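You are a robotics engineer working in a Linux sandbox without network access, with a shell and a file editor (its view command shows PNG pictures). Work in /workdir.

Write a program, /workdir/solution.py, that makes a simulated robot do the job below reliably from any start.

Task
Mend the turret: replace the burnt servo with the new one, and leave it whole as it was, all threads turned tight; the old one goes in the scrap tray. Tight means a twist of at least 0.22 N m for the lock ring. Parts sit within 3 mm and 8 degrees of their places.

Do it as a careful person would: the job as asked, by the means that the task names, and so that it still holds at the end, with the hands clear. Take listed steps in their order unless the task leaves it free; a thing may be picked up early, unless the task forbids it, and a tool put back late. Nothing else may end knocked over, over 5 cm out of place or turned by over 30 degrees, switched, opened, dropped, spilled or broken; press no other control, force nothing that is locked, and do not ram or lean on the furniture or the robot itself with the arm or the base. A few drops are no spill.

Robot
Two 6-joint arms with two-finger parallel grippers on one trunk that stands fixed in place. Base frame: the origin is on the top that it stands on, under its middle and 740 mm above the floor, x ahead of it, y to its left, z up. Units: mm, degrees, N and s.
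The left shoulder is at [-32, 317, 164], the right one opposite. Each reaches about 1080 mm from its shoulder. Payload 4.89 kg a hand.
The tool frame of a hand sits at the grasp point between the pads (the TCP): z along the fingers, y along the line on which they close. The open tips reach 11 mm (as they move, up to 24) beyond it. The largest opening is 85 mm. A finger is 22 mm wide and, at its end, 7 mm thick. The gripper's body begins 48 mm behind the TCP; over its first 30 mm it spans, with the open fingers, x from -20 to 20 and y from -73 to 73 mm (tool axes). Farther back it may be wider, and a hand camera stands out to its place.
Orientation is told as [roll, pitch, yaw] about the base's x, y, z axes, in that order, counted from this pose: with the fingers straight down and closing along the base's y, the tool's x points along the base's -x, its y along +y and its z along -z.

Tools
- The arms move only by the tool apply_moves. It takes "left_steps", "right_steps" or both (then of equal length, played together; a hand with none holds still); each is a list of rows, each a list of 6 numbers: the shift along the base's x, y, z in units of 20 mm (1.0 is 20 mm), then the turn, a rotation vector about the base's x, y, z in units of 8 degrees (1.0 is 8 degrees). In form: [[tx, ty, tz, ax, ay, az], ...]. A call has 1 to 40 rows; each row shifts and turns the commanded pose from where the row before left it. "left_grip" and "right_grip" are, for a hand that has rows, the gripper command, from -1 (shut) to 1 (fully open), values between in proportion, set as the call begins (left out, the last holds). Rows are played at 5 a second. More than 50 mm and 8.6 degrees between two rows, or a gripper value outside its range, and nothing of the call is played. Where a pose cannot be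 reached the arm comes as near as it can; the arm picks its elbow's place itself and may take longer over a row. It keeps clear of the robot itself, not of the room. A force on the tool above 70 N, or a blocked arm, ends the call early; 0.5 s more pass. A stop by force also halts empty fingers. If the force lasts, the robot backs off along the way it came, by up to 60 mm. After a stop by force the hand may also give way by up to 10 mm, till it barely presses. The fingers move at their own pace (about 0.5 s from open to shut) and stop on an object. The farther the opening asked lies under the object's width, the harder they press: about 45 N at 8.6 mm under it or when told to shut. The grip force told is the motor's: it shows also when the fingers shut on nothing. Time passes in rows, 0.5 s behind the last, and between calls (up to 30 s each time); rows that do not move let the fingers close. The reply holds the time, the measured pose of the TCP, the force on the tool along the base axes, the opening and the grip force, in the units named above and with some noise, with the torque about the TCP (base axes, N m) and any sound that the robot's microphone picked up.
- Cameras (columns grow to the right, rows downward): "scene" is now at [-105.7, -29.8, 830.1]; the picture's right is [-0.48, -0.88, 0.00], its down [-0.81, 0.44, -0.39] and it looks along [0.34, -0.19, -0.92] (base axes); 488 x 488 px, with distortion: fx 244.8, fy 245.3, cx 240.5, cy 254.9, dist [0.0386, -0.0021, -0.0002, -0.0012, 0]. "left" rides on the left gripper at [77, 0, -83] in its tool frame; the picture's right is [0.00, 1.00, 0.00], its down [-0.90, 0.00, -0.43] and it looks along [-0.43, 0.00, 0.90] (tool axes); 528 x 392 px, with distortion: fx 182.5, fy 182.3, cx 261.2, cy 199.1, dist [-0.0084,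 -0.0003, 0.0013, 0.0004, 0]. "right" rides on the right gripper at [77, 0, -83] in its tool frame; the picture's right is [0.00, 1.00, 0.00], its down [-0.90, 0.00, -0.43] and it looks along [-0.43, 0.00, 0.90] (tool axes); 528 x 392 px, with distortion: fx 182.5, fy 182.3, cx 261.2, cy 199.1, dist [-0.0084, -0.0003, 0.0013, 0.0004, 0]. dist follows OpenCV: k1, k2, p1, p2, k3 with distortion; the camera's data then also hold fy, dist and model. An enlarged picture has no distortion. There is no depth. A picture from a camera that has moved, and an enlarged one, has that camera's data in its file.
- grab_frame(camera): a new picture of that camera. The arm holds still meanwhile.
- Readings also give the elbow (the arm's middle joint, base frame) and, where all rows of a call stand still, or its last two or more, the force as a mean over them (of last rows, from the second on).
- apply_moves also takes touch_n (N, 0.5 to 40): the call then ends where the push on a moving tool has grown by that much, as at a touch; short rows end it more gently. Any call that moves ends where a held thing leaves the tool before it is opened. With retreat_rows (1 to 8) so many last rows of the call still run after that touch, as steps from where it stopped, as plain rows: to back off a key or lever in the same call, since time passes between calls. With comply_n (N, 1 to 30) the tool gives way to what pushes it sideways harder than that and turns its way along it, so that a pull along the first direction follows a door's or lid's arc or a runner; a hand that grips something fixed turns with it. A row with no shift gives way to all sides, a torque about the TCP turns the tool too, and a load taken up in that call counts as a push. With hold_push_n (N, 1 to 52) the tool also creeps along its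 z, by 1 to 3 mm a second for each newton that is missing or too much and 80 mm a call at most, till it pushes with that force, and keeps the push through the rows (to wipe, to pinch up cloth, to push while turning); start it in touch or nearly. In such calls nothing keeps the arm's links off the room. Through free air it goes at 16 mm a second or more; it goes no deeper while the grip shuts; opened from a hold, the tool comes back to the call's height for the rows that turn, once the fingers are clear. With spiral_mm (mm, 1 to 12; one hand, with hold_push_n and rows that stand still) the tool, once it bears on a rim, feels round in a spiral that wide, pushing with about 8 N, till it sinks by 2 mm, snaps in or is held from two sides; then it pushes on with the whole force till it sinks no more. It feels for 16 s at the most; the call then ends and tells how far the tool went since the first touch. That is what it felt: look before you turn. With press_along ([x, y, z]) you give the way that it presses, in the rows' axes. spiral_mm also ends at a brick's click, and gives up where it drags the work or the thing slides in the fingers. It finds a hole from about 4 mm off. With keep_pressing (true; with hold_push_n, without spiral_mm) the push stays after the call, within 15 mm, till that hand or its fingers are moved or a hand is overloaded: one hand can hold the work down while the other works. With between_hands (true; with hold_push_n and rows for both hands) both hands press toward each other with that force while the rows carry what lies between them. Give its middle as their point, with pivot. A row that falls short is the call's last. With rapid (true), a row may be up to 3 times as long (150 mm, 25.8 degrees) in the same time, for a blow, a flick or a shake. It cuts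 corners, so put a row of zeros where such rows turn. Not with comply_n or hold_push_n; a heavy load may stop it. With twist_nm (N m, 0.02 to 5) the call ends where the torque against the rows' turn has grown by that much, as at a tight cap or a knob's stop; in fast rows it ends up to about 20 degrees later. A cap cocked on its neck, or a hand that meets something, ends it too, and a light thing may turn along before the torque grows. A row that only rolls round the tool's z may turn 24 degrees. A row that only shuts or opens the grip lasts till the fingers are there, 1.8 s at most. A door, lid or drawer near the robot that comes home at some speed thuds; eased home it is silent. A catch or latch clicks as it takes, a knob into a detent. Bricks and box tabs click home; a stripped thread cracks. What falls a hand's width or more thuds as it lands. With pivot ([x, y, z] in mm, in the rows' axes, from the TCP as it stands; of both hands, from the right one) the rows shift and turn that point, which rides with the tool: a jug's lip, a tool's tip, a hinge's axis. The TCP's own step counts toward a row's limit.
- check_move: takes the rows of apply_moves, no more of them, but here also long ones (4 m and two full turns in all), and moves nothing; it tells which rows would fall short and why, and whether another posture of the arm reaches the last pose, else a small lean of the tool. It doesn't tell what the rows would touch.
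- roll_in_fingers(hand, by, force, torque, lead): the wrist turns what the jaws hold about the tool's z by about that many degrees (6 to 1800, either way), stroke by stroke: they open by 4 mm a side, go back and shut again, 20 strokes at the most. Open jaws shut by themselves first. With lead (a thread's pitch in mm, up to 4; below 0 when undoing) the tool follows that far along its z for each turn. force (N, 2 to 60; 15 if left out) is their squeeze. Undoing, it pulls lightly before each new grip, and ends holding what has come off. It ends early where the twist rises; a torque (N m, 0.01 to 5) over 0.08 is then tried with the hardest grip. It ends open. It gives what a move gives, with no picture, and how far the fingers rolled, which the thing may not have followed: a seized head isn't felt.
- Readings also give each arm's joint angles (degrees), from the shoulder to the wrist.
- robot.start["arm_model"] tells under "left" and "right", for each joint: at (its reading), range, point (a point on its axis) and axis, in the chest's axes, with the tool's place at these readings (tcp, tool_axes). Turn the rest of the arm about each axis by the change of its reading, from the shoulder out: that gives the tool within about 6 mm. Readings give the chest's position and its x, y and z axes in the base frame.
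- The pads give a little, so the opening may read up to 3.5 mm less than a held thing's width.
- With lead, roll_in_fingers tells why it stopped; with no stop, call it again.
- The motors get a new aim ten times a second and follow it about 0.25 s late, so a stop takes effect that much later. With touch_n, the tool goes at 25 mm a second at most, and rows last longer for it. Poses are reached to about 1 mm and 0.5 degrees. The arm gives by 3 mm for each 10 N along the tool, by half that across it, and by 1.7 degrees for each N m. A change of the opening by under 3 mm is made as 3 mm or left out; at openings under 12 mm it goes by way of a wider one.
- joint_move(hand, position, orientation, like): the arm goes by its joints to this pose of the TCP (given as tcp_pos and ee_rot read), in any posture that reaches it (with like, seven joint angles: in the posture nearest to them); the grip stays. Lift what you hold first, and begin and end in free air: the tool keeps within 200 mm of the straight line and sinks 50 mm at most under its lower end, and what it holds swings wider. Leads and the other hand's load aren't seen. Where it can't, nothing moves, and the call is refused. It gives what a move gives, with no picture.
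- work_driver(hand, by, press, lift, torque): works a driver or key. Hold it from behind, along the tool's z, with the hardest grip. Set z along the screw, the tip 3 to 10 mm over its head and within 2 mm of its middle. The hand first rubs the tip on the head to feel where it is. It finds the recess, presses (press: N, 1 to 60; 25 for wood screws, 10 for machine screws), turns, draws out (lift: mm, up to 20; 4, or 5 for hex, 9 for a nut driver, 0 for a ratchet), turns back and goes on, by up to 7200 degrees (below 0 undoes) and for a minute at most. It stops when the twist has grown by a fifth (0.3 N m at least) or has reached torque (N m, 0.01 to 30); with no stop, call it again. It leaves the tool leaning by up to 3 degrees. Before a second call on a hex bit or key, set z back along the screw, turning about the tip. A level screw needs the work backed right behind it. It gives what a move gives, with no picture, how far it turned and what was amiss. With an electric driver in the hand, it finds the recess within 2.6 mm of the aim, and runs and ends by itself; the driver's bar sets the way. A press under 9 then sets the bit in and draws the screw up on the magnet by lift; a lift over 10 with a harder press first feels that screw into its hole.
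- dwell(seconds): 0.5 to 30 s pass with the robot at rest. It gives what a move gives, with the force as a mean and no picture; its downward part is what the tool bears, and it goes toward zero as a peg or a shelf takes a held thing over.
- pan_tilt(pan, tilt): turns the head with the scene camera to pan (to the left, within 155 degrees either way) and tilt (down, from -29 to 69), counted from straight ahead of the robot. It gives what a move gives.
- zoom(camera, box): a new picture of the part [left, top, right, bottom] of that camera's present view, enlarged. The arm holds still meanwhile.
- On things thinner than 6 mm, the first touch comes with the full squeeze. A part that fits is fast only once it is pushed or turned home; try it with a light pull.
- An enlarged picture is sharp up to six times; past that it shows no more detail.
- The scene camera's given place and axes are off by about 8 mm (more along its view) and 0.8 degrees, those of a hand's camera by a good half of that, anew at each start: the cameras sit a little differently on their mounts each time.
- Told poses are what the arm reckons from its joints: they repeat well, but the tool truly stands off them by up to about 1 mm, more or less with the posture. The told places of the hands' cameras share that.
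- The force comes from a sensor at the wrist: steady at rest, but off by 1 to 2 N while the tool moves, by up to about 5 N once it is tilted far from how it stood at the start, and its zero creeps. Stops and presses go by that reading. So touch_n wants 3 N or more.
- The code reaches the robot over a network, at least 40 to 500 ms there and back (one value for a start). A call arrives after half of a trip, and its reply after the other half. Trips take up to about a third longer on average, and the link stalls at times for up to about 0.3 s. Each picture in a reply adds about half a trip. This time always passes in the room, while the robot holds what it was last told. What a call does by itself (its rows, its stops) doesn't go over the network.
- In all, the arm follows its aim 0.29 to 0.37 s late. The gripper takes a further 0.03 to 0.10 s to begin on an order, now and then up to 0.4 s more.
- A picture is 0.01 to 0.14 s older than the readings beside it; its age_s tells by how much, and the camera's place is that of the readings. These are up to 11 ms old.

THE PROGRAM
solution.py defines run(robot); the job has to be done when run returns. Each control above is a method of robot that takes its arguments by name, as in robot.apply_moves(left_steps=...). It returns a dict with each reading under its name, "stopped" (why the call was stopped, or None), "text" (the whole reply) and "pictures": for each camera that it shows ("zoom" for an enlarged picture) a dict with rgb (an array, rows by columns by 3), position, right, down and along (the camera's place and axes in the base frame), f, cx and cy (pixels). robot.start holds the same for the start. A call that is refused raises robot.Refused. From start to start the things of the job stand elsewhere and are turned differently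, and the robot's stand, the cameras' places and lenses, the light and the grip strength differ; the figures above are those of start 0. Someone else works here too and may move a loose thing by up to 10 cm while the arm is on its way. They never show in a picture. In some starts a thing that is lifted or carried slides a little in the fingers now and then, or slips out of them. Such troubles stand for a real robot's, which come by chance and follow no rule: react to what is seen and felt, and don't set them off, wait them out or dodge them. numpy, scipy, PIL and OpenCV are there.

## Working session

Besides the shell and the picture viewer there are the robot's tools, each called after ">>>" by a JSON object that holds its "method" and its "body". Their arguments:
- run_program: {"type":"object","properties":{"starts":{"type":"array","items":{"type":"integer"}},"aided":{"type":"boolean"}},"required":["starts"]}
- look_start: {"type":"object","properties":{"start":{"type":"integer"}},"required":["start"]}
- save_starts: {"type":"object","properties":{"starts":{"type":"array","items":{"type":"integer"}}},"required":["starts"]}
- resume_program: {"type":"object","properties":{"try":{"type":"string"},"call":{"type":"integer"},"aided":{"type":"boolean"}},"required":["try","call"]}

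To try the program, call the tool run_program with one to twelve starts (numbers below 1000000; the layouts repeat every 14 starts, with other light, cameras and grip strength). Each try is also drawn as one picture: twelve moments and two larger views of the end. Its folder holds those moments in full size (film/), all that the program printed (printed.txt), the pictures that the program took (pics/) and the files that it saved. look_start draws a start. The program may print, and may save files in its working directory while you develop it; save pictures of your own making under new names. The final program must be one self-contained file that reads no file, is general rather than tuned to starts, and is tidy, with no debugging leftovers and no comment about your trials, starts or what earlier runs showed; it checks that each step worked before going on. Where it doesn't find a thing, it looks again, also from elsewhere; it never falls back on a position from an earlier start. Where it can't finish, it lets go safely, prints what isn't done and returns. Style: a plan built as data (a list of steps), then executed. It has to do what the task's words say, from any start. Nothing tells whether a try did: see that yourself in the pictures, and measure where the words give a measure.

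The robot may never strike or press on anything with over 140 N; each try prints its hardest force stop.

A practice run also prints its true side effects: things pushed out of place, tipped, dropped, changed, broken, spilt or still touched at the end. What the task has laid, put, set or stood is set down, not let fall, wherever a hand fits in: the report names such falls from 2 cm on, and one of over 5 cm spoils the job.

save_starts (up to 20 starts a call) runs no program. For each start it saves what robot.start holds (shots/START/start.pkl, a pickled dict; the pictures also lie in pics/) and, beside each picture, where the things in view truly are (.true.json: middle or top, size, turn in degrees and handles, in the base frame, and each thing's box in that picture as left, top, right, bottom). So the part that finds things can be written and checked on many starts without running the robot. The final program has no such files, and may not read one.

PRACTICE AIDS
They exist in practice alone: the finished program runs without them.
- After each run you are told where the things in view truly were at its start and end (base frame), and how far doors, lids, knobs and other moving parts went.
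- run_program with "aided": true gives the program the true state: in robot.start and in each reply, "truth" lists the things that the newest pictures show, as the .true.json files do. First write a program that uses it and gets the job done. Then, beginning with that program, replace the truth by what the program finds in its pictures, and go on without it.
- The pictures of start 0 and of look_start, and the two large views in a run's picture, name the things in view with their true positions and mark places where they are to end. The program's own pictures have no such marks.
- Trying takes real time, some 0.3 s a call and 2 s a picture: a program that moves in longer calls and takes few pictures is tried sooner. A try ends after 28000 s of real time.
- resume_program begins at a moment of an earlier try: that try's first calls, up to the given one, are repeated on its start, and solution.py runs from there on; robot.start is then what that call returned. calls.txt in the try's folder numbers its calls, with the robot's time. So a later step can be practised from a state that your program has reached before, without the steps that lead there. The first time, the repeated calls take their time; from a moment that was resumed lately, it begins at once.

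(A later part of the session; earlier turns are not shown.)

>>> {"method": "run_program", "body": {"starts": [0,10,11,12,13,2], "aided": true}}

```text
start 0: the program ran to its end; ended at 733 s after 546 calls; force stops 0; side effects: none; picture: runs/024_start0/film.png
truly, at the start (base frame, mm): new servo middle [164.0, -328.0, 24.0], turned 107.0 degrees; scanner head middle [233.0, -313.0, 75.0], turned -90.0 degrees; lock ring middle [235.0, -305.0, 42.0], turned -90.0 degrees; burnt servo middle [235.0, -305.0, 44.0], turned -90.0 degrees; scrap tray top [169.0, -118.0, 4.0], turned -113.0 degrees; leaflet middle [557.0, -404.0, 133.0], turned -92.0 degrees; red-topped wall middle [372.0, 104.0, 23.0], turned -90.0 degrees; red-topped wall middle [326.0, 104.0, 23.0], turned -90.0 degrees; green-topped wall middle [280.0, 104.0, 23.0], turned -90.0 degrees; red-topped wall middle [234.0, 104.0, 23.0], turned -90.0 degrees; red-topped wall middle [188.0, 104.0, 23.0], turned -90.0 degrees; red scrap tray middle [169.0, -118.0, 13.0], turned -113.0 degrees
truly, at the end (base frame, mm): new servo middle [235.0, -305.0, 44.0], turned -89.0 degrees; scanner head middle [300.0, -168.0, 15.0], turned -89.0 degrees; lock ring middle [328.0, -62.0, 30.0], turned -142.0 degrees; burnt servo middle [167.0, -117.0, 12.0], turned -25.0 degrees; scrap tray top [169.0, -118.0, 4.0], turned -113.0 degrees; red scrap tray middle [169.0, -118.0, 13.0], turned -113.0 degrees; red-topped wall middle [372.0, 104.0, 23.0], turned -90.0 degrees; red-topped wall middle [326.0, 104.0, 23.0], turned -90.0 degrees; green-topped wall middle [280.0, 104.0, 23.0], turned -90.0 degrees; red-topped wall middle [234.0, 104.0, 23.0], turned -90.0 degrees; red-topped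 wall middle [188.0, 104.0, 23.0], turned -90.0 degrees; leaflet middle [557.0, -404.0, 133.0], turned -92.0 degrees
  588   sight #85 q[0.94] lock ring [394.1 -88.3  28.1] yaw 179 up [1. 0. 0.] err [ 0.1  0.7 -1.9] tyaw -91.0 ttilt 90
screw the lock ring on tight: the lock ring lies otherwise than it did
  596   lane (array([311.3, -57.1,   0. ]), np.float64(-52.40743411472373))
  602   sight #87 q[0.99] lock ring [394.6 -88.5  28.4] yaw 180 up [1. 0. 0.] err [ 0.6  0.5 -1.6] tyaw -91.0 ttilt 90
  612  PICK #88 q[0.79, 0.67] lock ring [-0.5  0. ] w 57.2 err [ 0.5  0.4 -0.3] tyaw -90.0 ttilt 90
  625   sight #89 q[0.98] lock ring [309.9 -58.6  28.3] yaw -52 up [1. 0. 0.] err [-0.1 -0.6 -1.7] tyaw -142.0 ttilt 90
  628   sight #90 q[1.0] lock ring [309.8 -58.3  28.5] yaw -52 up [1. 0. 0.] err [-0.2 -0.3 -1.5] tyaw -142.0 ttilt 90
  637  PICK #91 q[0.85, 0.82] lock ring [308.1   0. ] w 58.0 err [ 0.5  0.5 -0.4] tyaw -142.0 ttilt 90
  651   sight #92 q[0.99] lock ring [311.4 -66.3  28.6] yaw -0 up [1. 0. 0.] err [ 0.4  0.7 -1.4] tyaw -90.0 ttilt 90
  657   sight #93 q[0.97] lock ring [311.  -66.3  28.2] yaw 180 up [1. 0. 0.] err [-0.   0.7 -1.8] tyaw -90.0 ttilt 90
screw the lock ring on tight: the lock ring lies otherwise than it did
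  665   lane (array([399.3, -73.1,   0. ]), np.float64(-52.40743411472373))
  671   sight #95 q[1.0] lock ring [311.2 -66.3  28.4] yaw 180 up [1. 0. 0.] err [ 0.2  0.7 -1.6] tyaw -90.0 ttilt 90
  681  PICK #96 q[0.81, 0.68] lock ring [-0.3  0. ] w 58.0 err [ 0.1 -0.2 -0.3] tyaw -90.0 ttilt 90
  694   sight #97 q[0.97] lock ring [417.3 -60.4  28.3] yaw -53 up [1. 0. 0.] err [ 0.3 -0.4 -1.7] tyaw -143.0 ttilt 90
  697   sight #98 q[0.97] lock ring [416.7 -60.4  28.3] yaw 127 up [1. 0. 0.] err [-0.3 -0.4 -1.7] tyaw -143.0 ttilt 90
screw the lock ring on tight: the lock ring lies otherwise than it did
  702   lane (array([323.3, -65.1,   0. ]), np.float64(-52.40743411472373))
  708   sight #100 q[0.97] lock ring [416.8 -60.6  28. ] yaw 127 up [1. 0. 0.] err [-0.2 -0.6 -2. ] tyaw -143.0 ttilt 90
  718  PICK #101 q[0.77, 0.67] lock ring [-52.7   0. ] w 58.8 err [-0.2  0.5 -1.4] tyaw -143.0 ttilt 90
  731   sight #102 q[0.96] lock ring [327.9 -62.   28.3] yaw -52 up [1. 0. 0.] err [-0.1 -0.  -1.7] tyaw -142.0 ttilt 90
  733   sight #103 q[0.95] lock ring [327.5 -62.   28. ] yaw 128 up [1. 0. 0.] err [-0.5 -0.  -2. ] tyaw -142.0 ttilt 90
screw the lock ring on tight: the lock ring lies otherwise than it did
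Not done: screw the lock ring on tight; put the head back on; see that the burnt servo still lies in the tray; draw the hand back.
real 968   733

start 10: the program ran to its end; ended at 488 s after 299 calls; force stops 0; side effects: none; picture: runs/024_start10/film.png
truly, at the start (base frame, mm): new servo middle [356.0, -416.0, 24.0], turned 10.0 degrees; scanner head middle [233.0, -313.0, 75.0], turned -90.0 degrees; lock ring middle [235.0, -305.0, 42.0], turned -90.0 degrees; burnt servo middle [235.0, -305.0, 44.0], turned -90.0 degrees; scrap tray top [235.0, -127.0, 4.0], turned -126.0 degrees; leaflet middle [558.0, -377.0, 133.0], turned -91.0 degrees; red-topped wall middle [372.0, 104.0, 23.0], turned -90.0 degrees; red-topped wall middle [326.0, 104.0, 23.0], turned -90.0 degrees; red scrap tray middle [235.0, -127.0, 13.0], turned -126.0 degrees; green-topped wall middle [280.0, 104.0, 23.0], turned -90.0 degrees; red-topped wall middle [234.0, 104.0, 23.0], turned -90.0 degrees; red-topped wall middle [188.0, 104.0, 23.0], turned -90.0 degrees
truly, at the end (base frame, mm): new servo middle [135.0, -49.0, 17.0], turned 180.0 degrees; scanner head middle [358.0, -322.0, 17.0], turned -102.0 degrees; lock ring middle [363.0, -182.0, 7.0], turned -119.0 degrees; burnt servo middle [236.0, -130.0, 12.0], turned 143.0 degrees; scrap tray top [235.0, -127.0, 4.0], turned -126.0 degrees; red-topped wall middle [188.0, 104.0, 23.0], turned -90.0 degrees; red scrap tray middle [235.0, -127.0, 13.0], turned -126.0 degrees; red-topped wall middle [234.0, 104.0, 23.0], turned -90.0 degrees; green-topped wall middle [280.0, 104.0, 23.0], turned -90.0 degrees; red-topped wall middle [326.0, 104.0, 23.0], turned -90.0 degrees; red-topped wall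 middle [372.0, 104.0, 23.0], turned -90.0 degrees
new servo [ 271.4 -399.3   16.8] yaw 179 up [ 0.5 -0.  -0.9] err [-0.6 -0.3 -2.2] tyaw -180.0 ttilt 149
  327   sight #51 q[0.4, 0.99] new servo [ 271.6 -400.7   14.3] yaw 180 up [ 0.5 -0.  -0.9] err [-0.4 -1.7 -4.7] tyaw -180.0 ttilt 149
  330   lane (array([138.8, -49.3,   0. ]), np.float64(-88.45491400120734))
  337   sight #53 q[0.82] new servo [ 279.8 -398.9   19.2] yaw 180 up [1. 0. 0.] err [7.8 0.1 0.2] tyaw -180.0 ttilt 149
put the new servo in: the new servo lies otherwise than it did
  343   lane (array([138.8, -49.3,   0. ]), np.float64(-88.45491400120734))
  350   sight #55 q[0.82] new servo [ 279.4 -398.7   19.1] yaw -180 up [1. 0. 0.] err [7.4 0.3 0.1] tyaw -180.0 ttilt 149
  364  PICK #56 q[0.54, 0.45] new servo [ -0.3 -12. ] w 16.0 err [ 9.  -0.6 -4.6] tyaw -180.0 ttilt 149
put the new servo in: the new servo found nothing to stand on
  379   spot [382.8 -81.3   0. ]
  397   sight #58 q[0.77] new servo [380.  -82.   23.8] yaw 1 up [-1.  0.  0.] err [7.  0.  6.8] tyaw -180.0 ttilt 149
  403   sight #60 q[0.43, 0.89] new servo [376.1 -81.7  12.7] yaw 180 up [ 0.5 -0.  -0.9] err [ 3.1  0.3 -4.3] tyaw -180.0 ttilt 149
  407   lane (array([138.8, -45.3,   0. ]), np.float64(-88.45491400120734))
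  413   sight #62 q[0.83] new servo [376.6 -81.9  15.6] yaw 179 up [ 0.  0. -1.] err [ 3.6  0.1 -1.4] tyaw -180.0 ttilt 149
put the new servo in: the new servo lies otherwise than it did
  419   lane (array([138.8, -49.3,   0. ]), np.float64(-88.45491400120734))
  426   sight #64 q[0.84] new servo [376.9 -81.9  14.7] yaw 179 up [ 0.  0. -1.] err [ 3.9  0.1 -2.3] tyaw -180.0 ttilt 149
  437  PICK #65 q[0.7, 0.53] new servo [359.2   0. ] w 16.0 err [ 3.9 -0.5 -2.9] tyaw 179.0 ttilt 149
put the new servo in: the new servo found nothing to stand on
  449   spot [138.8 -49.3   0. ]
  467   sight #67 q[0.81] new servo [131.3 -49.2  22.8] yaw 179 up [-1.  0.  0.] err [-3.7 -0.2  5.8] tyaw 180.0 ttilt 149
  474   sight #69 q[0.46, 0.6] new servo [138.5 -52.2  21.1] yaw -17 up [-0.  0. -1.] err [ 3.5 -3.2  4.1] tyaw 180.0 ttilt 149
  478   lane (array([450.8, -69.3,   0. ]), np.float64(-100.45491400120734))
  488   sight #71 q[0.57, 0.82] new servo [132.5 -48.3  17.7] yaw -175 up [ 0.9  0.  -0.3] err [-2.5  0.7  0.7] tyaw 180.0 ttilt 149
put the new servo in: the new servo lies otherwise than it did
Not done: put the new servo in; screw the lock ring on tight; put the head back on; see that the burnt servo still lies in the tray; draw the hand back.
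real 628   488

start 11: the program ran to its end; ended at 454 s after 260 calls; force stops 0; side effects: none; picture: runs/024_start11/film.png
truly, at the start (base frame, mm): new servo middle [250.0, -412.0, 24.0], turned 3.0 degrees; scanner head middle [283.0, -263.0, 75.0], turned -90.0 degrees; lock ring middle [285.0, -255.0, 42.0], turned -90.0 degrees; burnt servo middle [285.0, -255.0, 44.0], turned -90.0 degrees; scrap tray top [255.0, -93.0, 4.0], turned -81.0 degrees; red scrap tray middle [255.0, -93.0, 13.0], turned -81.0 degrees; leaflet middle [599.0, -333.0, 133.0], turned -91.0 degrees; red-topped wall middle [376.0, 154.0, 23.0], turned -90.0 degrees; red-topped wall middle [422.0, 154.0, 23.0], turned -90.0 degrees; green-topped wall middle [330.0, 154.0, 23.0], turned -90.0 degrees; red-topped wall middle [284.0, 154.0, 23.0], turned -90.0 degrees; red-topped wall middle [238.0, 154.0, 23.0], turned -90.0 degrees
truly, at the end (base frame, mm): new servo middle [250.0, -412.0, 24.0], turned 3.0 degrees; scanner head middle [376.0, -367.0, 19.0], turned -89.0 degrees; lock ring middle [398.0, -122.0, 7.0], turned -76.0 degrees; burnt servo middle [297.0, -165.0, 9.0], turned 63.0 degrees; scrap tray top [252.0, -86.0, 4.0], turned -82.0 degrees; red scrap tray middle [252.0, -86.0, 13.0], turned -82.0 degrees; leaflet middle [599.0, -333.0, 133.0], turned -91.0 degrees; red-topped wall middle [284.0, 154.0, 23.0], turned -90.0 degrees; green-topped wall middle [330.0, 154.0, 23.0], turned -90.0 degrees; red-topped wall middle [238.0, 154.0, 23.0], turned -90.0 degrees; red-topped wall middle [376.0, 154.0, 23.0], turned -90.0 degrees; red-topped wall middle [422.0, 154.0, 23.0], turned -90.0 degrees
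 servo [ 296.1 -164.8    8.4] yaw 62 up [ 0. -1.  0.] err [-0.9  0.2 -0.6] tyaw 63.0 ttilt 91
  336   sight #44 q[0.77] burnt servo [ 296.  -166.1    9.5] yaw 63 up [ 0. -1.  0.] err [-1.  -1.1  0.5] tyaw 63.0 ttilt 91
  344   sight #45 q[0.7] burnt servo [ 296.1 -165.6    7.9] yaw 63 up [ 0. -1.  0.] err [-0.9 -0.6 -1.1] tyaw 63.0 ttilt 91
put the burnt servo in the scrap tray: the fingers do not get down beside the burnt servo
  353   sight #47 q[0.82] burnt servo [ 295.9 -164.7    9.2] yaw 62 up [ 0. -1.  0.] err [-1.1  0.3  0.2] tyaw 63.0 ttilt 91
  362   sight #49 q[0.72] burnt servo [ 296.3 -165.9    9.4] yaw 63 up [ 0. -1.  0.] err [-0.7 -0.9  0.4] tyaw 63.0 ttilt 91
  368   sight #50 q[0.83] burnt servo [ 296.1 -165.2   10.8] yaw 63 up [ 0. -1.  0.] err [-0.9 -0.2  1.8] tyaw 63.0 ttilt 91
put the burnt servo in the scrap tray: the fingers do not get down beside the burnt servo
  378   sight #52 q[0.83] burnt servo [ 296.4 -165.7    9.1] yaw 63 up [ 0. -1.  0.] err [-0.6 -0.7  0.1] tyaw 63.0 ttilt 91
  385   sight #54 q[0.78] burnt servo [ 296.5 -166.     9.5] yaw 63 up [ 0. -1.  0.] err [-0.5 -1.   0.5] tyaw 63.0 ttilt 91
  391   sight #55 q[0.87] burnt servo [ 295.9 -164.9    9.8] yaw 63 up [ 0. -1.  0.] err [-1.1  0.1  0.8] tyaw 63.0 ttilt 91
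put the burnt servo in the scrap tray: the fingers do not get down beside the burnt servo
  401   sight #57 q[0.91] burnt servo [ 295.8 -165.     9.1] yaw 64 up [ 0. -1.  0.] err [-1.2  0.   0.1] tyaw 63.0 ttilt 91
  407   sight #59 q[0.75] burnt servo [ 296.3 -165.7    9.4] yaw 63 up [ 0. -1.  0.] err [-0.7 -0.7  0.4] tyaw 63.0 ttilt 91
  417   sight #60 q[0.76] burnt servo [ 295.7 -164.7    8.3] yaw 63 up [ 0. -1.  0.] err [-1.3  0.3 -0.7] tyaw 63.0 ttilt 91
put the burnt servo in the scrap tray: the fingers do not get down beside the burnt servo
  428   sight #62 q[0.74] burnt servo [ 296.9 -164.5    9. ] yaw 63 up [ 0. -1.  0.] err [-0.1  0.5  0. ] tyaw 63.0 ttilt 91
  438   sight #64 q[0.76] burnt servo [ 296.4 -165.9    9.4] yaw 63 up [ 0. -1.  0.] err [-0.6 -0.9  0.4] tyaw 63.0 ttilt 91
  443   sight #65 q[0.89] burnt servo [ 295.5 -165.2    9.3] yaw 63 up [ 0. -1.  0.] err [-1.5 -0.2  0.3] tyaw 63.0 ttilt 91
put the burnt servo in the scrap tray: the fingers do not get down beside the burnt servo
Not done: put the burnt servo in the scrap tray; put the new servo in; screw the lock ring on tight; put the head back on; see that the burnt servo still lies in the tray; draw the hand back.
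real 546   454

start 12: the program ran to its end; ended at 746 s after 394 calls; force stops 0; side effects: none; picture: runs/024_start12/film.png
truly, at the start (base frame, mm): new servo middle [421.0, -306.0, 24.0], turned 50.0 degrees; scanner head middle [283.0, -313.0, 75.0], turned -90.0 degrees; lock ring middle [285.0, -305.0, 42.0], turned -90.0 degrees; scrap tray top [195.0, -159.0, 4.0], turned -70.0 degrees; leaflet middle [610.0, -378.0, 133.0], turned -89.0 degrees; red-topped wall middle [422.0, 104.0, 23.0], turned -90.0 degrees; red-topped wall middle [376.0, 104.0, 23.0], turned -90.0 degrees; green-topped wall middle [330.0, 104.0, 23.0], turned -90.0 degrees; leaflet middle [587.0, 330.0, 133.0], turned -90.0 degrees; red-topped wall middle [284.0, 104.0, 23.0], turned -90.0 degrees
truly, at the end (base frame, mm): new servo middle [285.0, -305.0, 44.0], turned -90.0 degrees; scanner head middle [396.0, -166.0, 17.0], turned 5.0 degrees; lock ring middle [285.0, -305.0, 42.0], turned 56.0 degrees; burnt servo middle [195.0, -161.0, 26.0], turned -160.0 degrees; scrap tray top [195.0, -159.0, 4.0], turned -70.0 degrees; red scrap tray middle [195.0, -159.0, 13.0], turned -70.0 degrees; red-topped wall middle [376.0, 104.0, 23.0], turned -90.0 degrees; red-topped wall middle [422.0, 104.0, 23.0], turned -90.0 degrees; leaflet middle [610.0, -378.0, 133.0], turned -89.0 degrees; green-topped wall middle [330.0, 104.0, 23.0], turned -90.0 degrees; red-topped wall middle [284.0, 104.0, 23.0], turned -90.0 degrees; red-topped wall middle [238.0, 104.0, 23.0], turned -90.0 degrees
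0 0.03 -0.01 0.03 0.04 0.06 0.40 0.89 
  553  SEATED #54 q[0.85, 0.85, 0.84] [-0.1 -0.2  0.2] err [-0.8 -0.8  0.3] tyaw 56.0 ttilt 0
  553 == put the head back on
  561   lane (array([ 412.2, -113.7,    0. ]), np.float64(-60.83136219651965))
  571   sight #56 q[0.7, 0.98] scanner head [ 318.8 -126.    14.2] yaw 173 up [-0.1 -0.  -1. ] err [ 3.5 -1.2 -2.7] tyaw 84.0 ttilt 180
  587  PICK #57 q[0.78, 0.71] scanner head [354.1   0. ] w 48.0 err [ 3.4 -1.3 -1.1] tyaw 84.0 ttilt 180
  596 !! DROP scanner head 4 of 7 tcp [ 412.6 -114.    71.7] -> [371.0, -117.0, 17.0] yaw 50.0 tilt 180
put the head back on: the part slipped out of the fingers
  602   sight #59 q[0.61, 0.78] scanner head [ 371.1 -117.8   17.4] yaw 141 up [ 0.  0. -1.] err [ 1.4 -1.9  0.4] tyaw 50.0 ttilt 180
  611   sight #61 q[0.88] scanner head [ 371.1 -119.6   17. ] yaw -40 up [ 0.  0. -1.] err [-1.2 -1.5 -0. ] tyaw 50.0 ttilt 180
  615   lane (array([296.2, -65.7,   0. ]), np.float64(-48.83136219651965))
  624   sight #63 q[0.7] scanner head [ 371.7 -118.8   14.7] yaw -40 up [ 0.  0. -1.] err [-0.6 -0.7 -2.3] tyaw 50.0 ttilt 180
  637  PICK #64 q[0.71, 0.78] scanner head [-40.3   0. ] w 48.0 err [-0.7 -0.6 -1.1] tyaw 50.0 ttilt 180
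  653   sight #65 q[0.85] scanner head [296.6 -66.1  14.9] yaw 131 up [ 0.  0. -1.] err [ 1.7 -3.4 -2.1] tyaw 41.0 ttilt 180
  658   sight #66 q[0.69, 0.73] scanner head [295.9 -65.8  14.6] yaw -49 up [ 0.  0. -1.] err [-1.2 -0.5 -2.4] tyaw 41.0 ttilt 180
put the head back on: the scanner head lies otherwise than it did
  668   lane (array([ 396.2, -165.7,    0. ]), np.float64(-84.83136219651965))
  676   sight #68 q[0.98] scanner head [296.8 -65.8  13.5] yaw 131 up [ 0.  0. -1.] err [ 1.9 -3.1 -3.5] tyaw 41.0 ttilt 180
put the head back on: the scanner head lies otherwise than it did
  684   lane (array([ 396.2, -165.7,    0. ]), np.float64(-84.83136219651965))
  693   sight #70 q[0.92] scanner head [297.4 -65.8  13. ] yaw 131 up [ 0.  0. -1.] err [ 2.6 -3.1 -4. ] tyaw 41.0 ttilt 180
  706  PICK #71 q[0.77, 0.85] scanner head [401.2   0. ] w 28.8 err [ 0.2  0.  -2.7] tyaw 41.0 ttilt 180
  722   sight #72 q[0.69, 0.79] scanner head [ 395.4 -168.4   16.6] yaw -85 up [ 0.  0. -1.] err [-0.7 -0.7 -0.4] tyaw 5.0 ttilt 180
put the head back on: a pose is out of reach
put the head back on: a pose is out of reach
put the head back on: a pose is out of reach
Not done: put the head back on; see that the burnt servo still lies in the tray; draw the hand back.
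real 895   745

start 13: the program ran to its end; ended at 643 s after 383 calls; force stops 0; side effects: none; picture: runs/024_start13/film.png
truly, at the start (base frame, mm): new servo middle [235.0, -437.0, 24.0], turned 101.0 degrees; scanner head middle [233.0, -313.0, 75.0], turned -90.0 degrees; lock ring middle [235.0, -305.0, 42.0], turned -90.0 degrees; scrap tray top [190.0, -136.0, 4.0], turned -110.0 degrees; leaflet middle [560.0, -395.0, 133.0], turned -90.0 degrees; red-topped wall middle [372.0, 104.0, 23.0], turned -90.0 degrees; red-topped wall middle [326.0, 104.0, 23.0], turned -90.0 degrees; green-topped wall middle [280.0, 104.0, 23.0], turned -90.0 degrees; red scrap tray middle [190.0, -136.0, 13.0], turned -110.0 degrees; red-topped wall middle [234.0, 104.0, 23.0], turned -90.0 degrees; red-topped wall middle [188.0, 104.0, 23.0], turned -90.0 degrees
truly, at the end (base frame, mm): new servo middle [235.0, -305.0, 44.0], turned -91.0 degrees; scanner head middle [358.0, -305.0, 19.0], turned -90.0 degrees; lock ring middle [323.0, -65.0, 29.0], turned -90.0 degrees; burnt servo middle [193.0, -141.0, 26.0], turned -21.0 degrees; scrap tray top [190.0, -136.0, 4.0], turned -110.0 degrees; red scrap tray middle [190.0, -136.0, 13.0], turned -110.0 degrees; red-topped wall middle [326.0, 104.0, 23.0], turned -90.0 degrees; green-topped wall middle [280.0, 104.0, 23.0], turned -90.0 degrees; red-topped wall middle [372.0, 104.0, 23.0], turned -90.0 degrees; red-topped wall middle [234.0, 104.0, 23.0], turned -90.0 degrees; red-topped wall middle [188.0, 104.0, 23.0], turned -90.0 degrees; leaflet middle [560.0, -395.0, 133.0], turned -90.0 degrees; leaflet middle [537.0, 330.0, 133.0], turned -90.0 degrees
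90   sight #64 q[0.89] lock ring [353.6 -37.7  29.2] yaw 123 up [1. 0. 0.] err [ 0.6  0.3 -0.8] tyaw 33.0 ttilt 90
screw the lock ring on tight: the lock ring lies otherwise than it did
  496   lane (array([ 363.4, -125. ,    0. ]), np.float64(-58.394866318933694))
  502   sight #66 q[0.92] lock ring [353.7 -37.7  29. ] yaw -58 up [1. 0. 0.] err [ 0.7  0.3 -1. ] tyaw 33.0 ttilt 90
screw the lock ring on tight: the lock ring lies otherwise than it did
  508   lane (array([ 363.4, -125. ,    0. ]), np.float64(-58.394866318933694))
  515   sight #68 q[0.91] lock ring [353.5 -38.   29.4] yaw -57 up [1. 0. 0.] err [ 0.5 -0.  -0.6] tyaw 33.0 ttilt 90
  526  PICK #69 q[0.94, 0.94] lock ring [302.5   0. ] w 58.8 err [ 0.4 -0.1 -0.6] tyaw 33.0 ttilt 90
  540   sight #70 q[1.0] lock ring [ 363.7 -121.8   28.9] yaw -0 up [1. 0. 0.] err [ 0.7  0.2 -1.1] tyaw 90.0 ttilt 90
  548   sight #71 q[0.96] lock ring [ 363.6 -121.9   29. ] yaw 0 up [1. 0. 0.] err [ 0.6  0.1 -1. ] tyaw 90.0 ttilt 90
  560  PICK #72 q[0.94, 0.97] lock ring [179.9   0. ] w 58.0 err [ 0.7 -0.1  0.1] tyaw 90.0 ttilt 90
  575   sight #73 q[0.3, 0.98] lock ring [ 398.7 -104.5   26.7] yaw -149 up [ 0.8 -0.6 -0. ] err [ 0.7 -0.5 -3.3] tyaw -148.0 ttilt 90
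  579   sight #74 q[0.99] lock ring [ 398.1 -103.7   28.2] yaw -59 up [1. 0. 0.] err [ 0.1  0.3 -1.8] tyaw -148.0 ttilt 90
screw the lock ring on tight: the lock ring lies otherwise than it did
  585   lane (array([323.4, -57. ,   0. ]), np.float64(-52.394866318933694))
  592   sight #76 q[0.97] lock ring [ 398.3 -103.7   28.5] yaw -58 up [1. 0. 0.] err [ 0.3  0.3 -1.5] tyaw -148.0 ttilt 90
  603  PICK #77 q[0.75, 0.69] lock ring [301.5   0. ] w 58.0 err [ 0.2  0.3 -0. ] tyaw -148.0 ttilt 90
  618   sight #78 q[1.0] lock ring [322.7 -67.2  28.7] yaw 180 up [1. 0. 0.] err [-0.3 -0.2 -1.3] tyaw -90.0 ttilt 90
  622   sight #79 q[0.98] lock ring [322.8 -66.5  28.6] yaw 180 up [1. 0. 0.] err [-0.2  0.5 -1.4] tyaw -90.0 ttilt 90
  633  PICK #80 q[0.97, 0.98] lock ring [-0.1  0. ] w 58.0 err [-0.2 -0.3 -1. ] tyaw -90.0 ttilt 90
  633    STOP ["left joints allow a turn about the tool's z of: [220.0, -120.0]", 'stopped in row 6 (left hand): the held thing left the tool; the commanded pose is now the measured one'] [0.2, 1.0, 10.2] [324.1, -66.6, 81.9]
screw the lock ring on tight: the part slipped out of the fingers
Not done: screw the lock ring on tight; put the head back on; see that the burnt servo still lies in the tray; draw the hand back.
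real 803   643

start 2: the program ran to its end; ended at 411 s after 279 calls; force stops 0; side effects: none; picture: runs/024_start2/film.png
truly, at the start (base frame, mm): new servo middle [365.0, -399.0, 24.0], turned 76.0 degrees; scanner head middle [233.0, -313.0, 75.0], turned -90.0 degrees; lock ring middle [235.0, -305.0, 42.0], turned -90.0 degrees; burnt servo middle [235.0, -305.0, 44.0], turned -90.0 degrees; scrap tray top [263.0, -137.0, 4.0], turned -76.0 degrees; leaflet middle [547.0, -387.0, 133.0], turned -83.0 degrees; red-topped wall middle [372.0, 104.0, 23.0], turned -90.0 degrees; red-topped wall middle [326.0, 104.0, 23.0], turned -90.0 degrees; red scrap tray middle [263.0, -137.0, 13.0], turned -76.0 degrees; green-topped wall middle [280.0, 104.0, 23.0], turned -90.0 degrees; red-topped wall middle [234.0, 104.0, 23.0], turned -90.0 degrees; red-topped wall middle [188.0, 104.0, 23.0], turned -90.0 degrees
truly, at the end (base frame, mm): 
 0.1  0.2 27.1] err [-0.2 -0.  -0. ] tyaw -90.0 ttilt 1
  303   inserted gap -0.4 [-0.3  0.6  0.8] [235.0, -305.0, 45.0]
  309  SEATED #48 q[0.83, 0.83, 0.82] [ 0.3 -0.8  0.3] err [-0.  -0.9  0.8] tyaw -90.0 ttilt 0
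  309 == screw the lock ring on tight
  319   sight #49 q[0.9] lock ring [ 146.8 -160.9    7.2] yaw -0 up [0. 0. 1.] err [-0.2  0.1  0.2] tyaw -125.0 ttilt 0
  328  PICK #50 q[0.88, 0.9] lock ring [180.   0.] w 58.8 err [-0.3 -0.  -0.4] tyaw -125.0 ttilt 0
  340 !! DROP lock ring 22 of 33 tcp [ 213.9 -270.7  104.9] -> [194.0, -178.0, 7.0] yaw -41.0 tilt 180
screw the lock ring on tight: the part slipped out of the fingers
  344   sight #52 q[0.83] lock ring [ 193.8 -178.6    7.6] yaw 176 up [ 0.  0. -1.] err [-0.2 -0.6  0.6] tyaw -41.0 ttilt 180
  349   sight #54 q[0.83] lock ring [ 193.5 -177.8    7.8] yaw -177 up [ 0.  0. -1.] err [-0.5  0.2  0.8] tyaw -41.0 ttilt 180
  351   lane (array([134.6, -89.1,   0. ]), np.float64(-88.46679753405752))
  360   sight #56 q[0.82] lock ring [ 194.6 -178.     7.1] yaw -1 up [0. 0. 1.] err [0.6 0.  0.1] tyaw -41.0 ttilt 180
screw the lock ring on tight: the lock ring lies otherwise than it did
  364   sight #57 q[0.8] lock ring [ 194.4 -177.9    7.5] yaw -178 up [ 0.  0. -1.] err [0.4 0.1 0.5] tyaw -41.0 ttilt 180
screw the lock ring on tight: the lock ring lies otherwise than it did
  371   lane (array([134.6, -89.1,   0. ]), np.float64(-88.46679753405752))
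  379   sight #59 q[0.8] lock ring [ 194.5 -178.     7.6] yaw -176 up [ 0.  0. -1.] err [ 0.5 -0.   0.6] tyaw -41.0 ttilt 180
screw the lock ring on tight: the fingers do not get down beside the lock ring
  388   sight #61 q[0.83] lock ring [ 144.2 -146.8    6. ] yaw 178 up [ 0.  0. -1.] err [ 0.2  0.2 -1. ] tyaw -41.0 ttilt 180
  396   sight #63 q[0.82] lock ring [ 143.9 -146.6    7.2] yaw 177 up [ 0.  0. -1.] err [-0.1  0.4  0.2] tyaw -41.0 ttilt 180
  398   lane (array([414.6, -89.1,   0. ]), np.float64(-100.46679753405752))
  407   sight #65 q[0.8] lock ring [ 144.8 -147.3    6.7] yaw -1 up [0. 0. 1.] err [ 0.8 -0.3 -0.3] tyaw -41.0 ttilt 180
screw the lock ring on tight: the lock ring lies otherwise than it did
  411   sight #66 q[0.8] lock ring [ 144.3 -147.2    7. ] yaw -176 up [ 0.  0. -1.] err [ 0.3 -0.2 -0. ] tyaw -41.0 ttilt 180
screw the lock ring on tight: the lock ring lies otherwise than it did
Not done: screw the lock ring on tight; put the head back on; see that the burnt servo still lies in the tray; draw the hand back.
real 532   411
```

```bash
cd /workdir; grep -h "DROP" runs/024_*/printed.txt; for k in 0; do echo "--- $k"; awk '/take the head off/{p=1} p' runs/024_start$k/printed.txt | grep -v stroke | sed 's/np.float64//; s/array//' | cut -c1-150; done
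```

```text
   66 !! DROP scanner head 3 of 7 tcp [ 342.  -303.1  112.1] -> [315.0, -309.0, 17.0] yaw -90.0 tilt 90
  206 !! DROP lock ring 2 of 10 tcp [ 299.4 -304.7  105. ] -> [321.0, -310.0, 9.0] yaw -129.0 tilt 180
  267 !! DROP burnt servo 6 of 10 tcp [ 175.8 -144.3  111.2] -> [298.0, -219.0, 9.0] yaw 39.0 tilt 93
  340 !! DROP new servo 9 of 21 tcp [ 277.5 -314.5  110.1] -> [248.0, -316.0, 64.0] yaw 172.0 tilt 0
  422 !! DROP lock ring 2 of 6 tcp [343.4 -83.4  66.5] -> [379.0, -126.0, 7.0] yaw -134.0 tilt 180
   78 !! DROP scanner head 1 of 7 tcp [ 307.5 -308.8  112.9] -> [358.0, -322.0, 17.0] yaw -102.0 tilt 90
  208 !! DROP lock ring 9 of 10 tcp [ 375.1 -170.1  105.1] -> [363.0, -182.0, 7.0] yaw -119.0 tilt 0
  239 !! DROP burnt servo 2 of 9 tcp [ 235.4 -207.6  111. ] -> [293.0, -232.0, 10.0] yaw 94.0 tilt 90
   82 !! DROP scanner head 4 of 7 tcp [ 414.1 -255.   113.4] -> [357.0, -258.0, 19.0] yaw -90.0 tilt 0
  250 !! DROP lock ring 6 of 10 tcp [ 400.1 -255.   105. ] -> [350.0, -255.0, 13.0] yaw -105.0 tilt 8
  323 !! DROP burnt servo 2 of 11 tcp [ 271.4 -182.6  111.6] -> [297.0, -165.0, 9.0] yaw 63.0 tilt 91
   92 !! DROP scanner head 5 of 8 tcp [ 332.4 -169.9  111.3] -> [317.0, -125.0, 17.0] yaw 84.0 tilt 180
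  217 !! DROP lock ring 6 of 10 tcp [ 402.9 -183.9  104.1] -> [364.0, -220.0, 8.0] yaw -101.0 tilt 3
  290 !! DROP new servo 8 of 28 tcp [ 367.  -305.9  110.6] -> [382.0, -305.0, 24.0] yaw 112.0 tilt 0
  382 !! DROP lock ring 2 of 10 tcp [ 323.  -263.   105.7] -> [370.0, -210.0, 8.0] yaw -81.0 tilt 2
  596 !! DROP scanner head 4 of 7 tcp [ 412.6 -114.    71.7] -> [371.0, -117.0, 17.0] yaw 50.0 tilt 180
   80 !! DROP scanner head 0 of 7 tcp [ 288.5 -309.6  112.3] -> [234.0, -313.0, 75.0] yaw -91.0 tilt 0
  233 !! DROP lock ring 4 of 10 tcp [ 299.3 -210.2  105.2] -> [268.0, -169.0, 7.0] yaw 94.0 tilt 180
  301 !! DROP new servo 20 of 22 tcp [ 235.2 -304.8  109.5] -> [235.0, -317.0, 64.0] yaw -106.0 tilt 0
  392 !! DROP lock ring 1 of 6 tcp [ 315.6 -113.2   85.9] -> [280.0, -155.0, 7.0] yaw 96.0 tilt 180
   72 !! DROP scanner head 1 of 7 tcp [ 307.9 -309.1  111.7] -> [346.0, -355.0, 17.0] yaw 32.0 tilt 90
  219 !! DROP burnt servo 7 of 10 tcp [ 262.  -138.9  111.1] -> [285.0, -138.0, 26.0] yaw 88.0 tilt 0
  260 !! DROP new servo 14 of 14 tcp [ 403.5 -162.4   85.1] -> [408.0, -162.0, 22.0] yaw 179.0 tilt 0
  340 !! DROP lock ring 22 of 33 tcp [ 213.9 -270.7  104.9] -> [194.0, -178.0, 7.0] yaw -41.0 tilt 180
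--- 0
   44 == take the head off
   46   spot [ 359.3 -301.1    0. ]
   51   sight #20 q[0.72] scanner head [ 235.7 -312.9   74.3] yaw 1 up [0. 0. 1.] err [-0.   0.  -0.7] tyaw -89.0 ttilt 0
   60  PICK #21 q[0.84, 0.9] scanner head [360.7   0. ] w 48.0 err [-0.1 -0.3 -0.1] tyaw -89.0 ttilt 1
   66 !! DROP scanner head 3 of 7 tcp [ 342.  -303.1  112.1] -> [315.0, -309.0, 17.0] yaw -90.0 tilt 90
take the head off: the part slipped out of the fingers
   70   sight #23 q[0.91] scanner head [ 316.3 -309.    13.6] yaw 0 up [-1.  0.  0.] err [ 1.3 -0.  -1.7] tyaw -90.0 ttilt 90
   75   sight #25 q[0.83] scanner head [ 316.2 -309.6   13.1] yaw 0 up [-1.  0.  0.] err [ 1.2 -0.6 -2.2] tyaw -90.0 ttilt 90
   78   spot [ 299.3 -169.1    0. ]
   83   sight #27 q[0.81] scanner head [ 316.1 -308.5   13.5] yaw 0 up [-1.  0.  0.] err [ 1.1  0.5 -1.8] tyaw -90.0 ttilt 90
   94  PICK #28 q[0.81, 0.87] scanner head [360.2   0. ] w 48.0 err [ 0.9  0.5 -0.8] tyaw -90.0 ttilt 90
  110   sight #29 q[0.94] scanner head [ 299.2 -169.6   12.9] yaw 0 up [-1.  0.  0.] err [ 0.2  0.4 -0.4] tyaw -90.0 ttilt 90
  110 == unscrew the lock ring
  115   spot [ 363.3 -305.1    0. ]
  206 !! DROP lock ring 2 of 10 tcp [ 299.4 -304.7  105. ] -> [321.0, -310.0, 9.0] yaw -129.0 tilt 180
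unscrew the lock ring: the part slipped out of the fingers
  210   sight #32 q[1.0] lock ring [ 321.4 -310.8    9.8] yaw -175 up [ 0.  0. -1.] err [ 0.4 -0.8  0.8] tyaw -129.0 ttilt 180
  215   sight #34 q[1.0] lock ring [ 321.6 -311.1   10.4] yaw -178 up [ 0.  0. -1.] err [ 0.6 -1.1  1.4] tyaw -129.0 ttilt 180
  217   spot [ 403.3 -161.1    0. ]
  222   sight #36 q[0.99] lock ring [ 321.2 -310.3   10.9] yaw -177 up [ 0.  0. -1.] err [ 0.2 -0.3  1.9] tyaw -129.0 ttilt 180
  232  PICK #37 q[0.95, 0.95] lock ring [0. 0.] w 58.4 err [0.3 0.  0.3] tyaw -129.0 ttilt 180
  249   sight #38 q[0.83] lock ring [ 403.1 -154.3    6.9] yaw 178 up [ 0.  0. -1.] err [ 0.1 -0.3 -0.1] tyaw -131.0 ttilt 180
  249 == put the burnt servo in the scrap tray
  260  PICK #38 q[0.83] burnt servo [270.7   0. ] w 16.0 err [ 0.4 -0.1  0.5] tyaw -89.0 ttilt 0
  267 !! DROP burnt servo 6 of 10 tcp [ 175.8 -144.3  111.2] -> [298.0, -219.0, 9.0] yaw 39.0 tilt 93
put the burnt servo in the scrap tray: the part slipped out of the fingers
  271   sight #40 q[0.0, 1.0] burnt servo [ 296.8 -217.8    9.4] yaw 38 up [-0.1 -1.  -0. ] err [-1.2  1.2  0.4] tyaw 39.0 ttilt 93
  277   sight #42 q[0.89] burnt servo [ 297.4 -218.9    9.2] yaw 40 up [ 0. -1.  0.] err [-0.6  0.1  0.2] tyaw 39.0 ttilt 93
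  282   sight #43 q[0.81] burnt servo [ 297.9 -218.5    9.9] yaw 39 up [ 0. -1.  0.] err [-0.1  0.5  0.9] tyaw 39.0 ttilt 93
  291  PICK #44 q[0.77, 0.71] burnt servo [399.6   0. ] w 43.6 err [ 0.2 -0.6 -0.5] tyaw 39.0 ttilt 92
  296   sight #45 q[0.69, 0.72] scrap tray [ 167.4 -117.9   11.2] yaw 67 up [0. 0. 1.] err [-1.6  0.1 -1.8] tyaw -113.0 ttilt 0
  298   sight #46 q[0.75] scrap tray [ 167.9 -117.8   10.7] yaw 67 up [0. 0. 1.] err [-1.1  0.2 -2.3] tyaw -113.0 ttilt 0
  307   sight #47 q[0.66, 0.77] burnt servo [ 168.  -116.8   10.4] yaw -24 up [ 0. -1.  0.] err [ 1.   0.2 -1.6] tyaw -25.0 ttilt 90
  307 == put the new servo in
  315   spot [ 363.3 -305.1    0. ]
  322   sight #49 q[0.77] new servo [ 163.4 -328.    22.4] yaw 107 up [0. 0. 1.] err [-0.6  0.  -1.6] tyaw 107.0 ttilt 0
  332  PICK #50 q[0.77, 0.83] new servo [196.6   0. ] w 32.0 err [-0.2 -0.1 -1. ] tyaw 107.0 ttilt 0
  340 !! DROP new servo 9 of 21 tcp [ 277.5 -314.5  110.1] -> [248.0, -316.0, 64.0] yaw 172.0 tilt 0
put the new servo in: the part slipped out of the fingers
  344   sight #52 q[0.81] new servo [ 248.5 -315.4   65. ] yaw 172 up [0. 0. 1.] err [0.5 0.6 1. ] tyaw 172.0 ttilt 0
  350   sight #54 q[0.76] new servo [ 247.8 -315.9   67.3] yaw 172 up [0. 0. 1.] err [-0.2  0.1  3.3] tyaw 172.0 ttilt 0
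  355   sight #55 q[0.92] new servo [ 247.8 -316.    65.1] yaw 172 up [0. 0. 1.] err [-0.2  0.   1.1] tyaw 172.0 ttilt 0
  368  PICK #56 q[0.86, 0.76] new servo [-8.1  0. ] w 16.0 err [ 0.1 -0.1 -0. ] tyaw 172.0 ttilt 0
  374   inhand #57 q[0.73, 0.72, 0.72] [-0.  -0.2 27.7] err [ 0.1  0.3 -0.3] tyaw -89.0 ttilt 0
  385   inserted gap -0.5 [-0.5 -0.2  1.2] [235.0, -305.0, 44.0]
  391  SEATED #59 q[0.82, 0.82, 0.82] [ 0.  -0.1 -0.4] err [ 0.3 -0.2  0.1] tyaw -89.0 ttilt 0
  391 == screw the lock ring on tight
  397   lane (([331.3, -69.1,   0. ]), (-52.40743411472373))
  404   sight #61 q[0.84] lock ring [ 403.5 -154.4    7.1] yaw -177 up [ 0.  0. -1.] err [ 0.5 -0.4  0.1] tyaw -131.0 ttilt 180
  415  PICK #62 q[0.82, 0.92] lock ring [30.  0.] w 58.0 err [ 0.4 -0.  -0.6] tyaw -131.0 ttilt 180
  422 !! DROP lock ring 2 of 6 tcp [343.4 -83.4  66.5] -> [379.0, -126.0, 7.0] yaw -134.0 tilt 180
screw the lock ring on tight: the part slipped out of the fingers
  426   sight #64 q[0.91] lock ring [ 379.3 -126.3    6.6] yaw 180 up [ 0.  0. -1.] err [ 0.3 -0.3 -0.4] tyaw -134.0 ttilt 180
  431   sight #66 q[0.9] lock ring [ 378.4 -126.6    7. ] yaw 180 up [ 0.  0. -1.] err [-0.6 -0.6  0. ] tyaw -134.0 ttilt 180
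  433   lane (([311.3, -49.1,   0. ]), (-52.40743411472373))
  441   sight #68 q[0.81] lock ring [ 379.4 -126.6    7.1] yaw -178 up [ 0.  0. -1.] err [ 0.4 -0.6  0.1] tyaw -134.0 ttilt 180
  450  PICK #69 q[0.84, 0.92] lock ring [30.  0.] w 57.2 err [-0.3  0.1 -0.4] tyaw -133.0 ttilt 180
  463   sight #70 q[0.84] lock ring [311.2 -49.4   7.1] yaw 179 up [ 0.  0. -1.] err [ 0.2 -0.4  0.1] tyaw -134.0 ttilt 180
  468   sight #71 q[0.85] lock ring [311.5 -49.7   6.9] yaw -180 up [ 0.  0. -1.] err [ 0.5 -0.7 -0.1] tyaw -134.0 ttilt 180
  477  PICK #72 q[0.86, 0.88] lock ring [-52.4 -30. ] w 58.0 err [ 0.3 -0.2 -0.7] tyaw -133.0 ttilt 180
  491   sight #73 q[0.9] lock ring [327.  -37.8  28. ] yaw 127 up [1. 0. 0.] err [-0.   1.2 -2. ] tyaw -143.0 ttilt 90
  493   sight #74 q[0.88] lock ring [326.6 -38.   27.7] yaw 127 up [1. 0. 0.] err [-0.4  1.  -2.3] tyaw -143.0 ttilt 90
  503  PICK #75 q[0.81, 0.74] lock ring [-52.7  60. ] w 58.8 err [-0.4  0.8 -0.3] tyaw -143.0 ttilt 90
  517   sight #76 q[0.88] lock ring [311.  -49.3   6.8] yaw -179 up [ 0.  0. -1.] err [-0.  -0.3 -0.2] tyaw -168.0 ttilt 180
  520   sight #77 q[0.86] lock ring [310.8 -49.2   6.8] yaw 180 up [ 0.  0. -1.] err [-0.2 -0.2 -0.2] tyaw -168.0 ttilt 180
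  529  PICK #78 q[0.88, 0.89] lock ring [-52.4 -30. ] w 58.8 err [ 0.5  0.3 -0.5] tyaw -168.0 ttilt 180
  544   sight #79 q[0.86] lock ring [308.2 -51.3  28.9] yaw 127 up [1. 0. 0.] err [ 0.2  0.7 -1.1] tyaw -143.0 ttilt 90
  545   sight #80 q[0.87] lock ring [307.9 -51.1  28.6] yaw -52 up [1. 0. 0.] err [-0.1  0.9 -1.4] tyaw -143.0 ttilt 90
screw the lock ring on tight: the lock ring lies otherwise than it did
  552   lane (([395.3, -85.1,   0. ]), (-52.40743411472373))
  558   sight #82 q[1.0] lock ring [308.5 -52.2  28.5] yaw -53 up [1. 0. 0.] err [ 0.5 -0.2 -1.5] tyaw -143.0 ttilt 90
  568  PICK #83 q[0.88, 0.84] lock ring [307.5   0. ] w 57.2 err [-0.3  0.1 -0.1] tyaw -143.0 ttilt 90
  581   sight #84 q[1.0] lock ring [394.5 -88.5  28.4] yaw -1 up [1. 0. 0.] err [ 0.5  0.5 -1.6] tyaw -91.0 ttilt 90
  588   sight #85 q[0.94] lock ring [394.1 -88.3  28.1] yaw 179 up [1. 0. 0.] err [ 0.1  0.7 -1.9] tyaw -91.0 ttilt 90
screw the lock ring on tight: the lock ring lies otherwise than it did
  596   lane (([311.3, -57.1,   0. ]), (-52.40743411472373))
  602   sight #87 q[0.99] lock ring [394.6 -88.5  28.4] yaw 180 up [1. 0. 0.] err [ 0.6  0.5 -1.6] tyaw -91.0 ttilt 90
  612  PICK #88 q[0.79, 0.67] lock ring [-0.5  0. ] w 57.2 err [ 0.5  0.4 -0.3] tyaw -90.0 ttilt 90
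  625   sight #89 q[0.98] lock ring [309.9 -58.6  28.3] yaw -52 up [1. 0. 0.] err [-0.1 -0.6 -1.7] tyaw -142.0 ttilt 90
  628   sight #90 q[1.0] lock ring [309.8 -58.3  28.5] yaw -52 up [1. 0. 0.] err [-0.2 -0.3 -1.5] tyaw -142.0 ttilt 90
  637  PICK #91 q[0.85, 0.82] lock ring [308.1   0. ] w 58.0 err [ 0.5  0.5 -0.4] tyaw -142.0 ttilt 90
  651   sight #92 q[0.99] lock ring [311.4 -66.3  28.6] yaw -0 up [1. 0. 0.] err [ 0.4  0.7 -1.4] tyaw -90.0 ttilt 90
  657   sight #93 q[0.97] lock ring [311.  -66.3  28.2] yaw 180 up [1. 0. 0.] err [-0.   0.7 -1.8] tyaw -90.0 ttilt 90
screw the lock ring on tight: the lock ring lies otherwise than it did
  665   lane (([399.3, -73.1,   0. ]), (-52.40743411472373))
  671   sight #95 q[1.0] lock ring [311.2 -66.3  28.4] yaw 180 up [1. 0. 0.] err [ 0.2  0.7 -1.6] tyaw -90.0 ttilt 90
  681  PICK #96 q[0.81, 0.68] lock ring [-0.3  0. ] w 58.0 err [ 0.1 -0.2 -0.3] tyaw -90.0 ttilt 90
  694   sight #97 q[0.97] lock ring [417.3 -60.4  28.3] yaw -53 up [1. 0. 0.] err [ 0.3 -0.4 -1.7] tyaw -143.0 ttilt 90
  697   sight #98 q[0.97] lock ring [416.7 -60.4  28.3] yaw 127 up [1. 0. 0.] err [-0.3 -0.4 -1.7] tyaw -143.0 ttilt 90
screw the lock ring on tight: the lock ring lies otherwise than it did
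  702   lane (([323.3, -65.1,   0. ]), (-52.40743411472373))
  708   sight #100 q[0.97] lock ring [416.8 -60.6  28. ] yaw 127 up [1. 0. 0.] err [-0.2 -0.6 -2. ] tyaw -143.0 ttilt 90
  718  PICK #101 q[0.77, 0.67] lock ring [-52.7   0. ] w 58.8 err [-0.2  0.5 -1.4] tyaw -143.0 ttilt 90
  731   sight #102 q[0.96] lock ring [327.9 -62.   28.3] yaw -52 up [1. 0. 0.] err [-0.1 -0.  -1.7] tyaw -142.0 ttilt 90
  733   sight #103 q[0.95] lock ring [327.5 -62.   28. ] yaw 128 up [1. 0. 0.] err [-0.5 -0.  -2. ] tyaw -142.0 ttilt 90
screw the lock ring on tight: the lock ring lies otherwise than it did
Not done: screw the lock ring on tight; put the head back on; see that the burnt servo still lies in the tray; draw the hand back.
real 968   733
```

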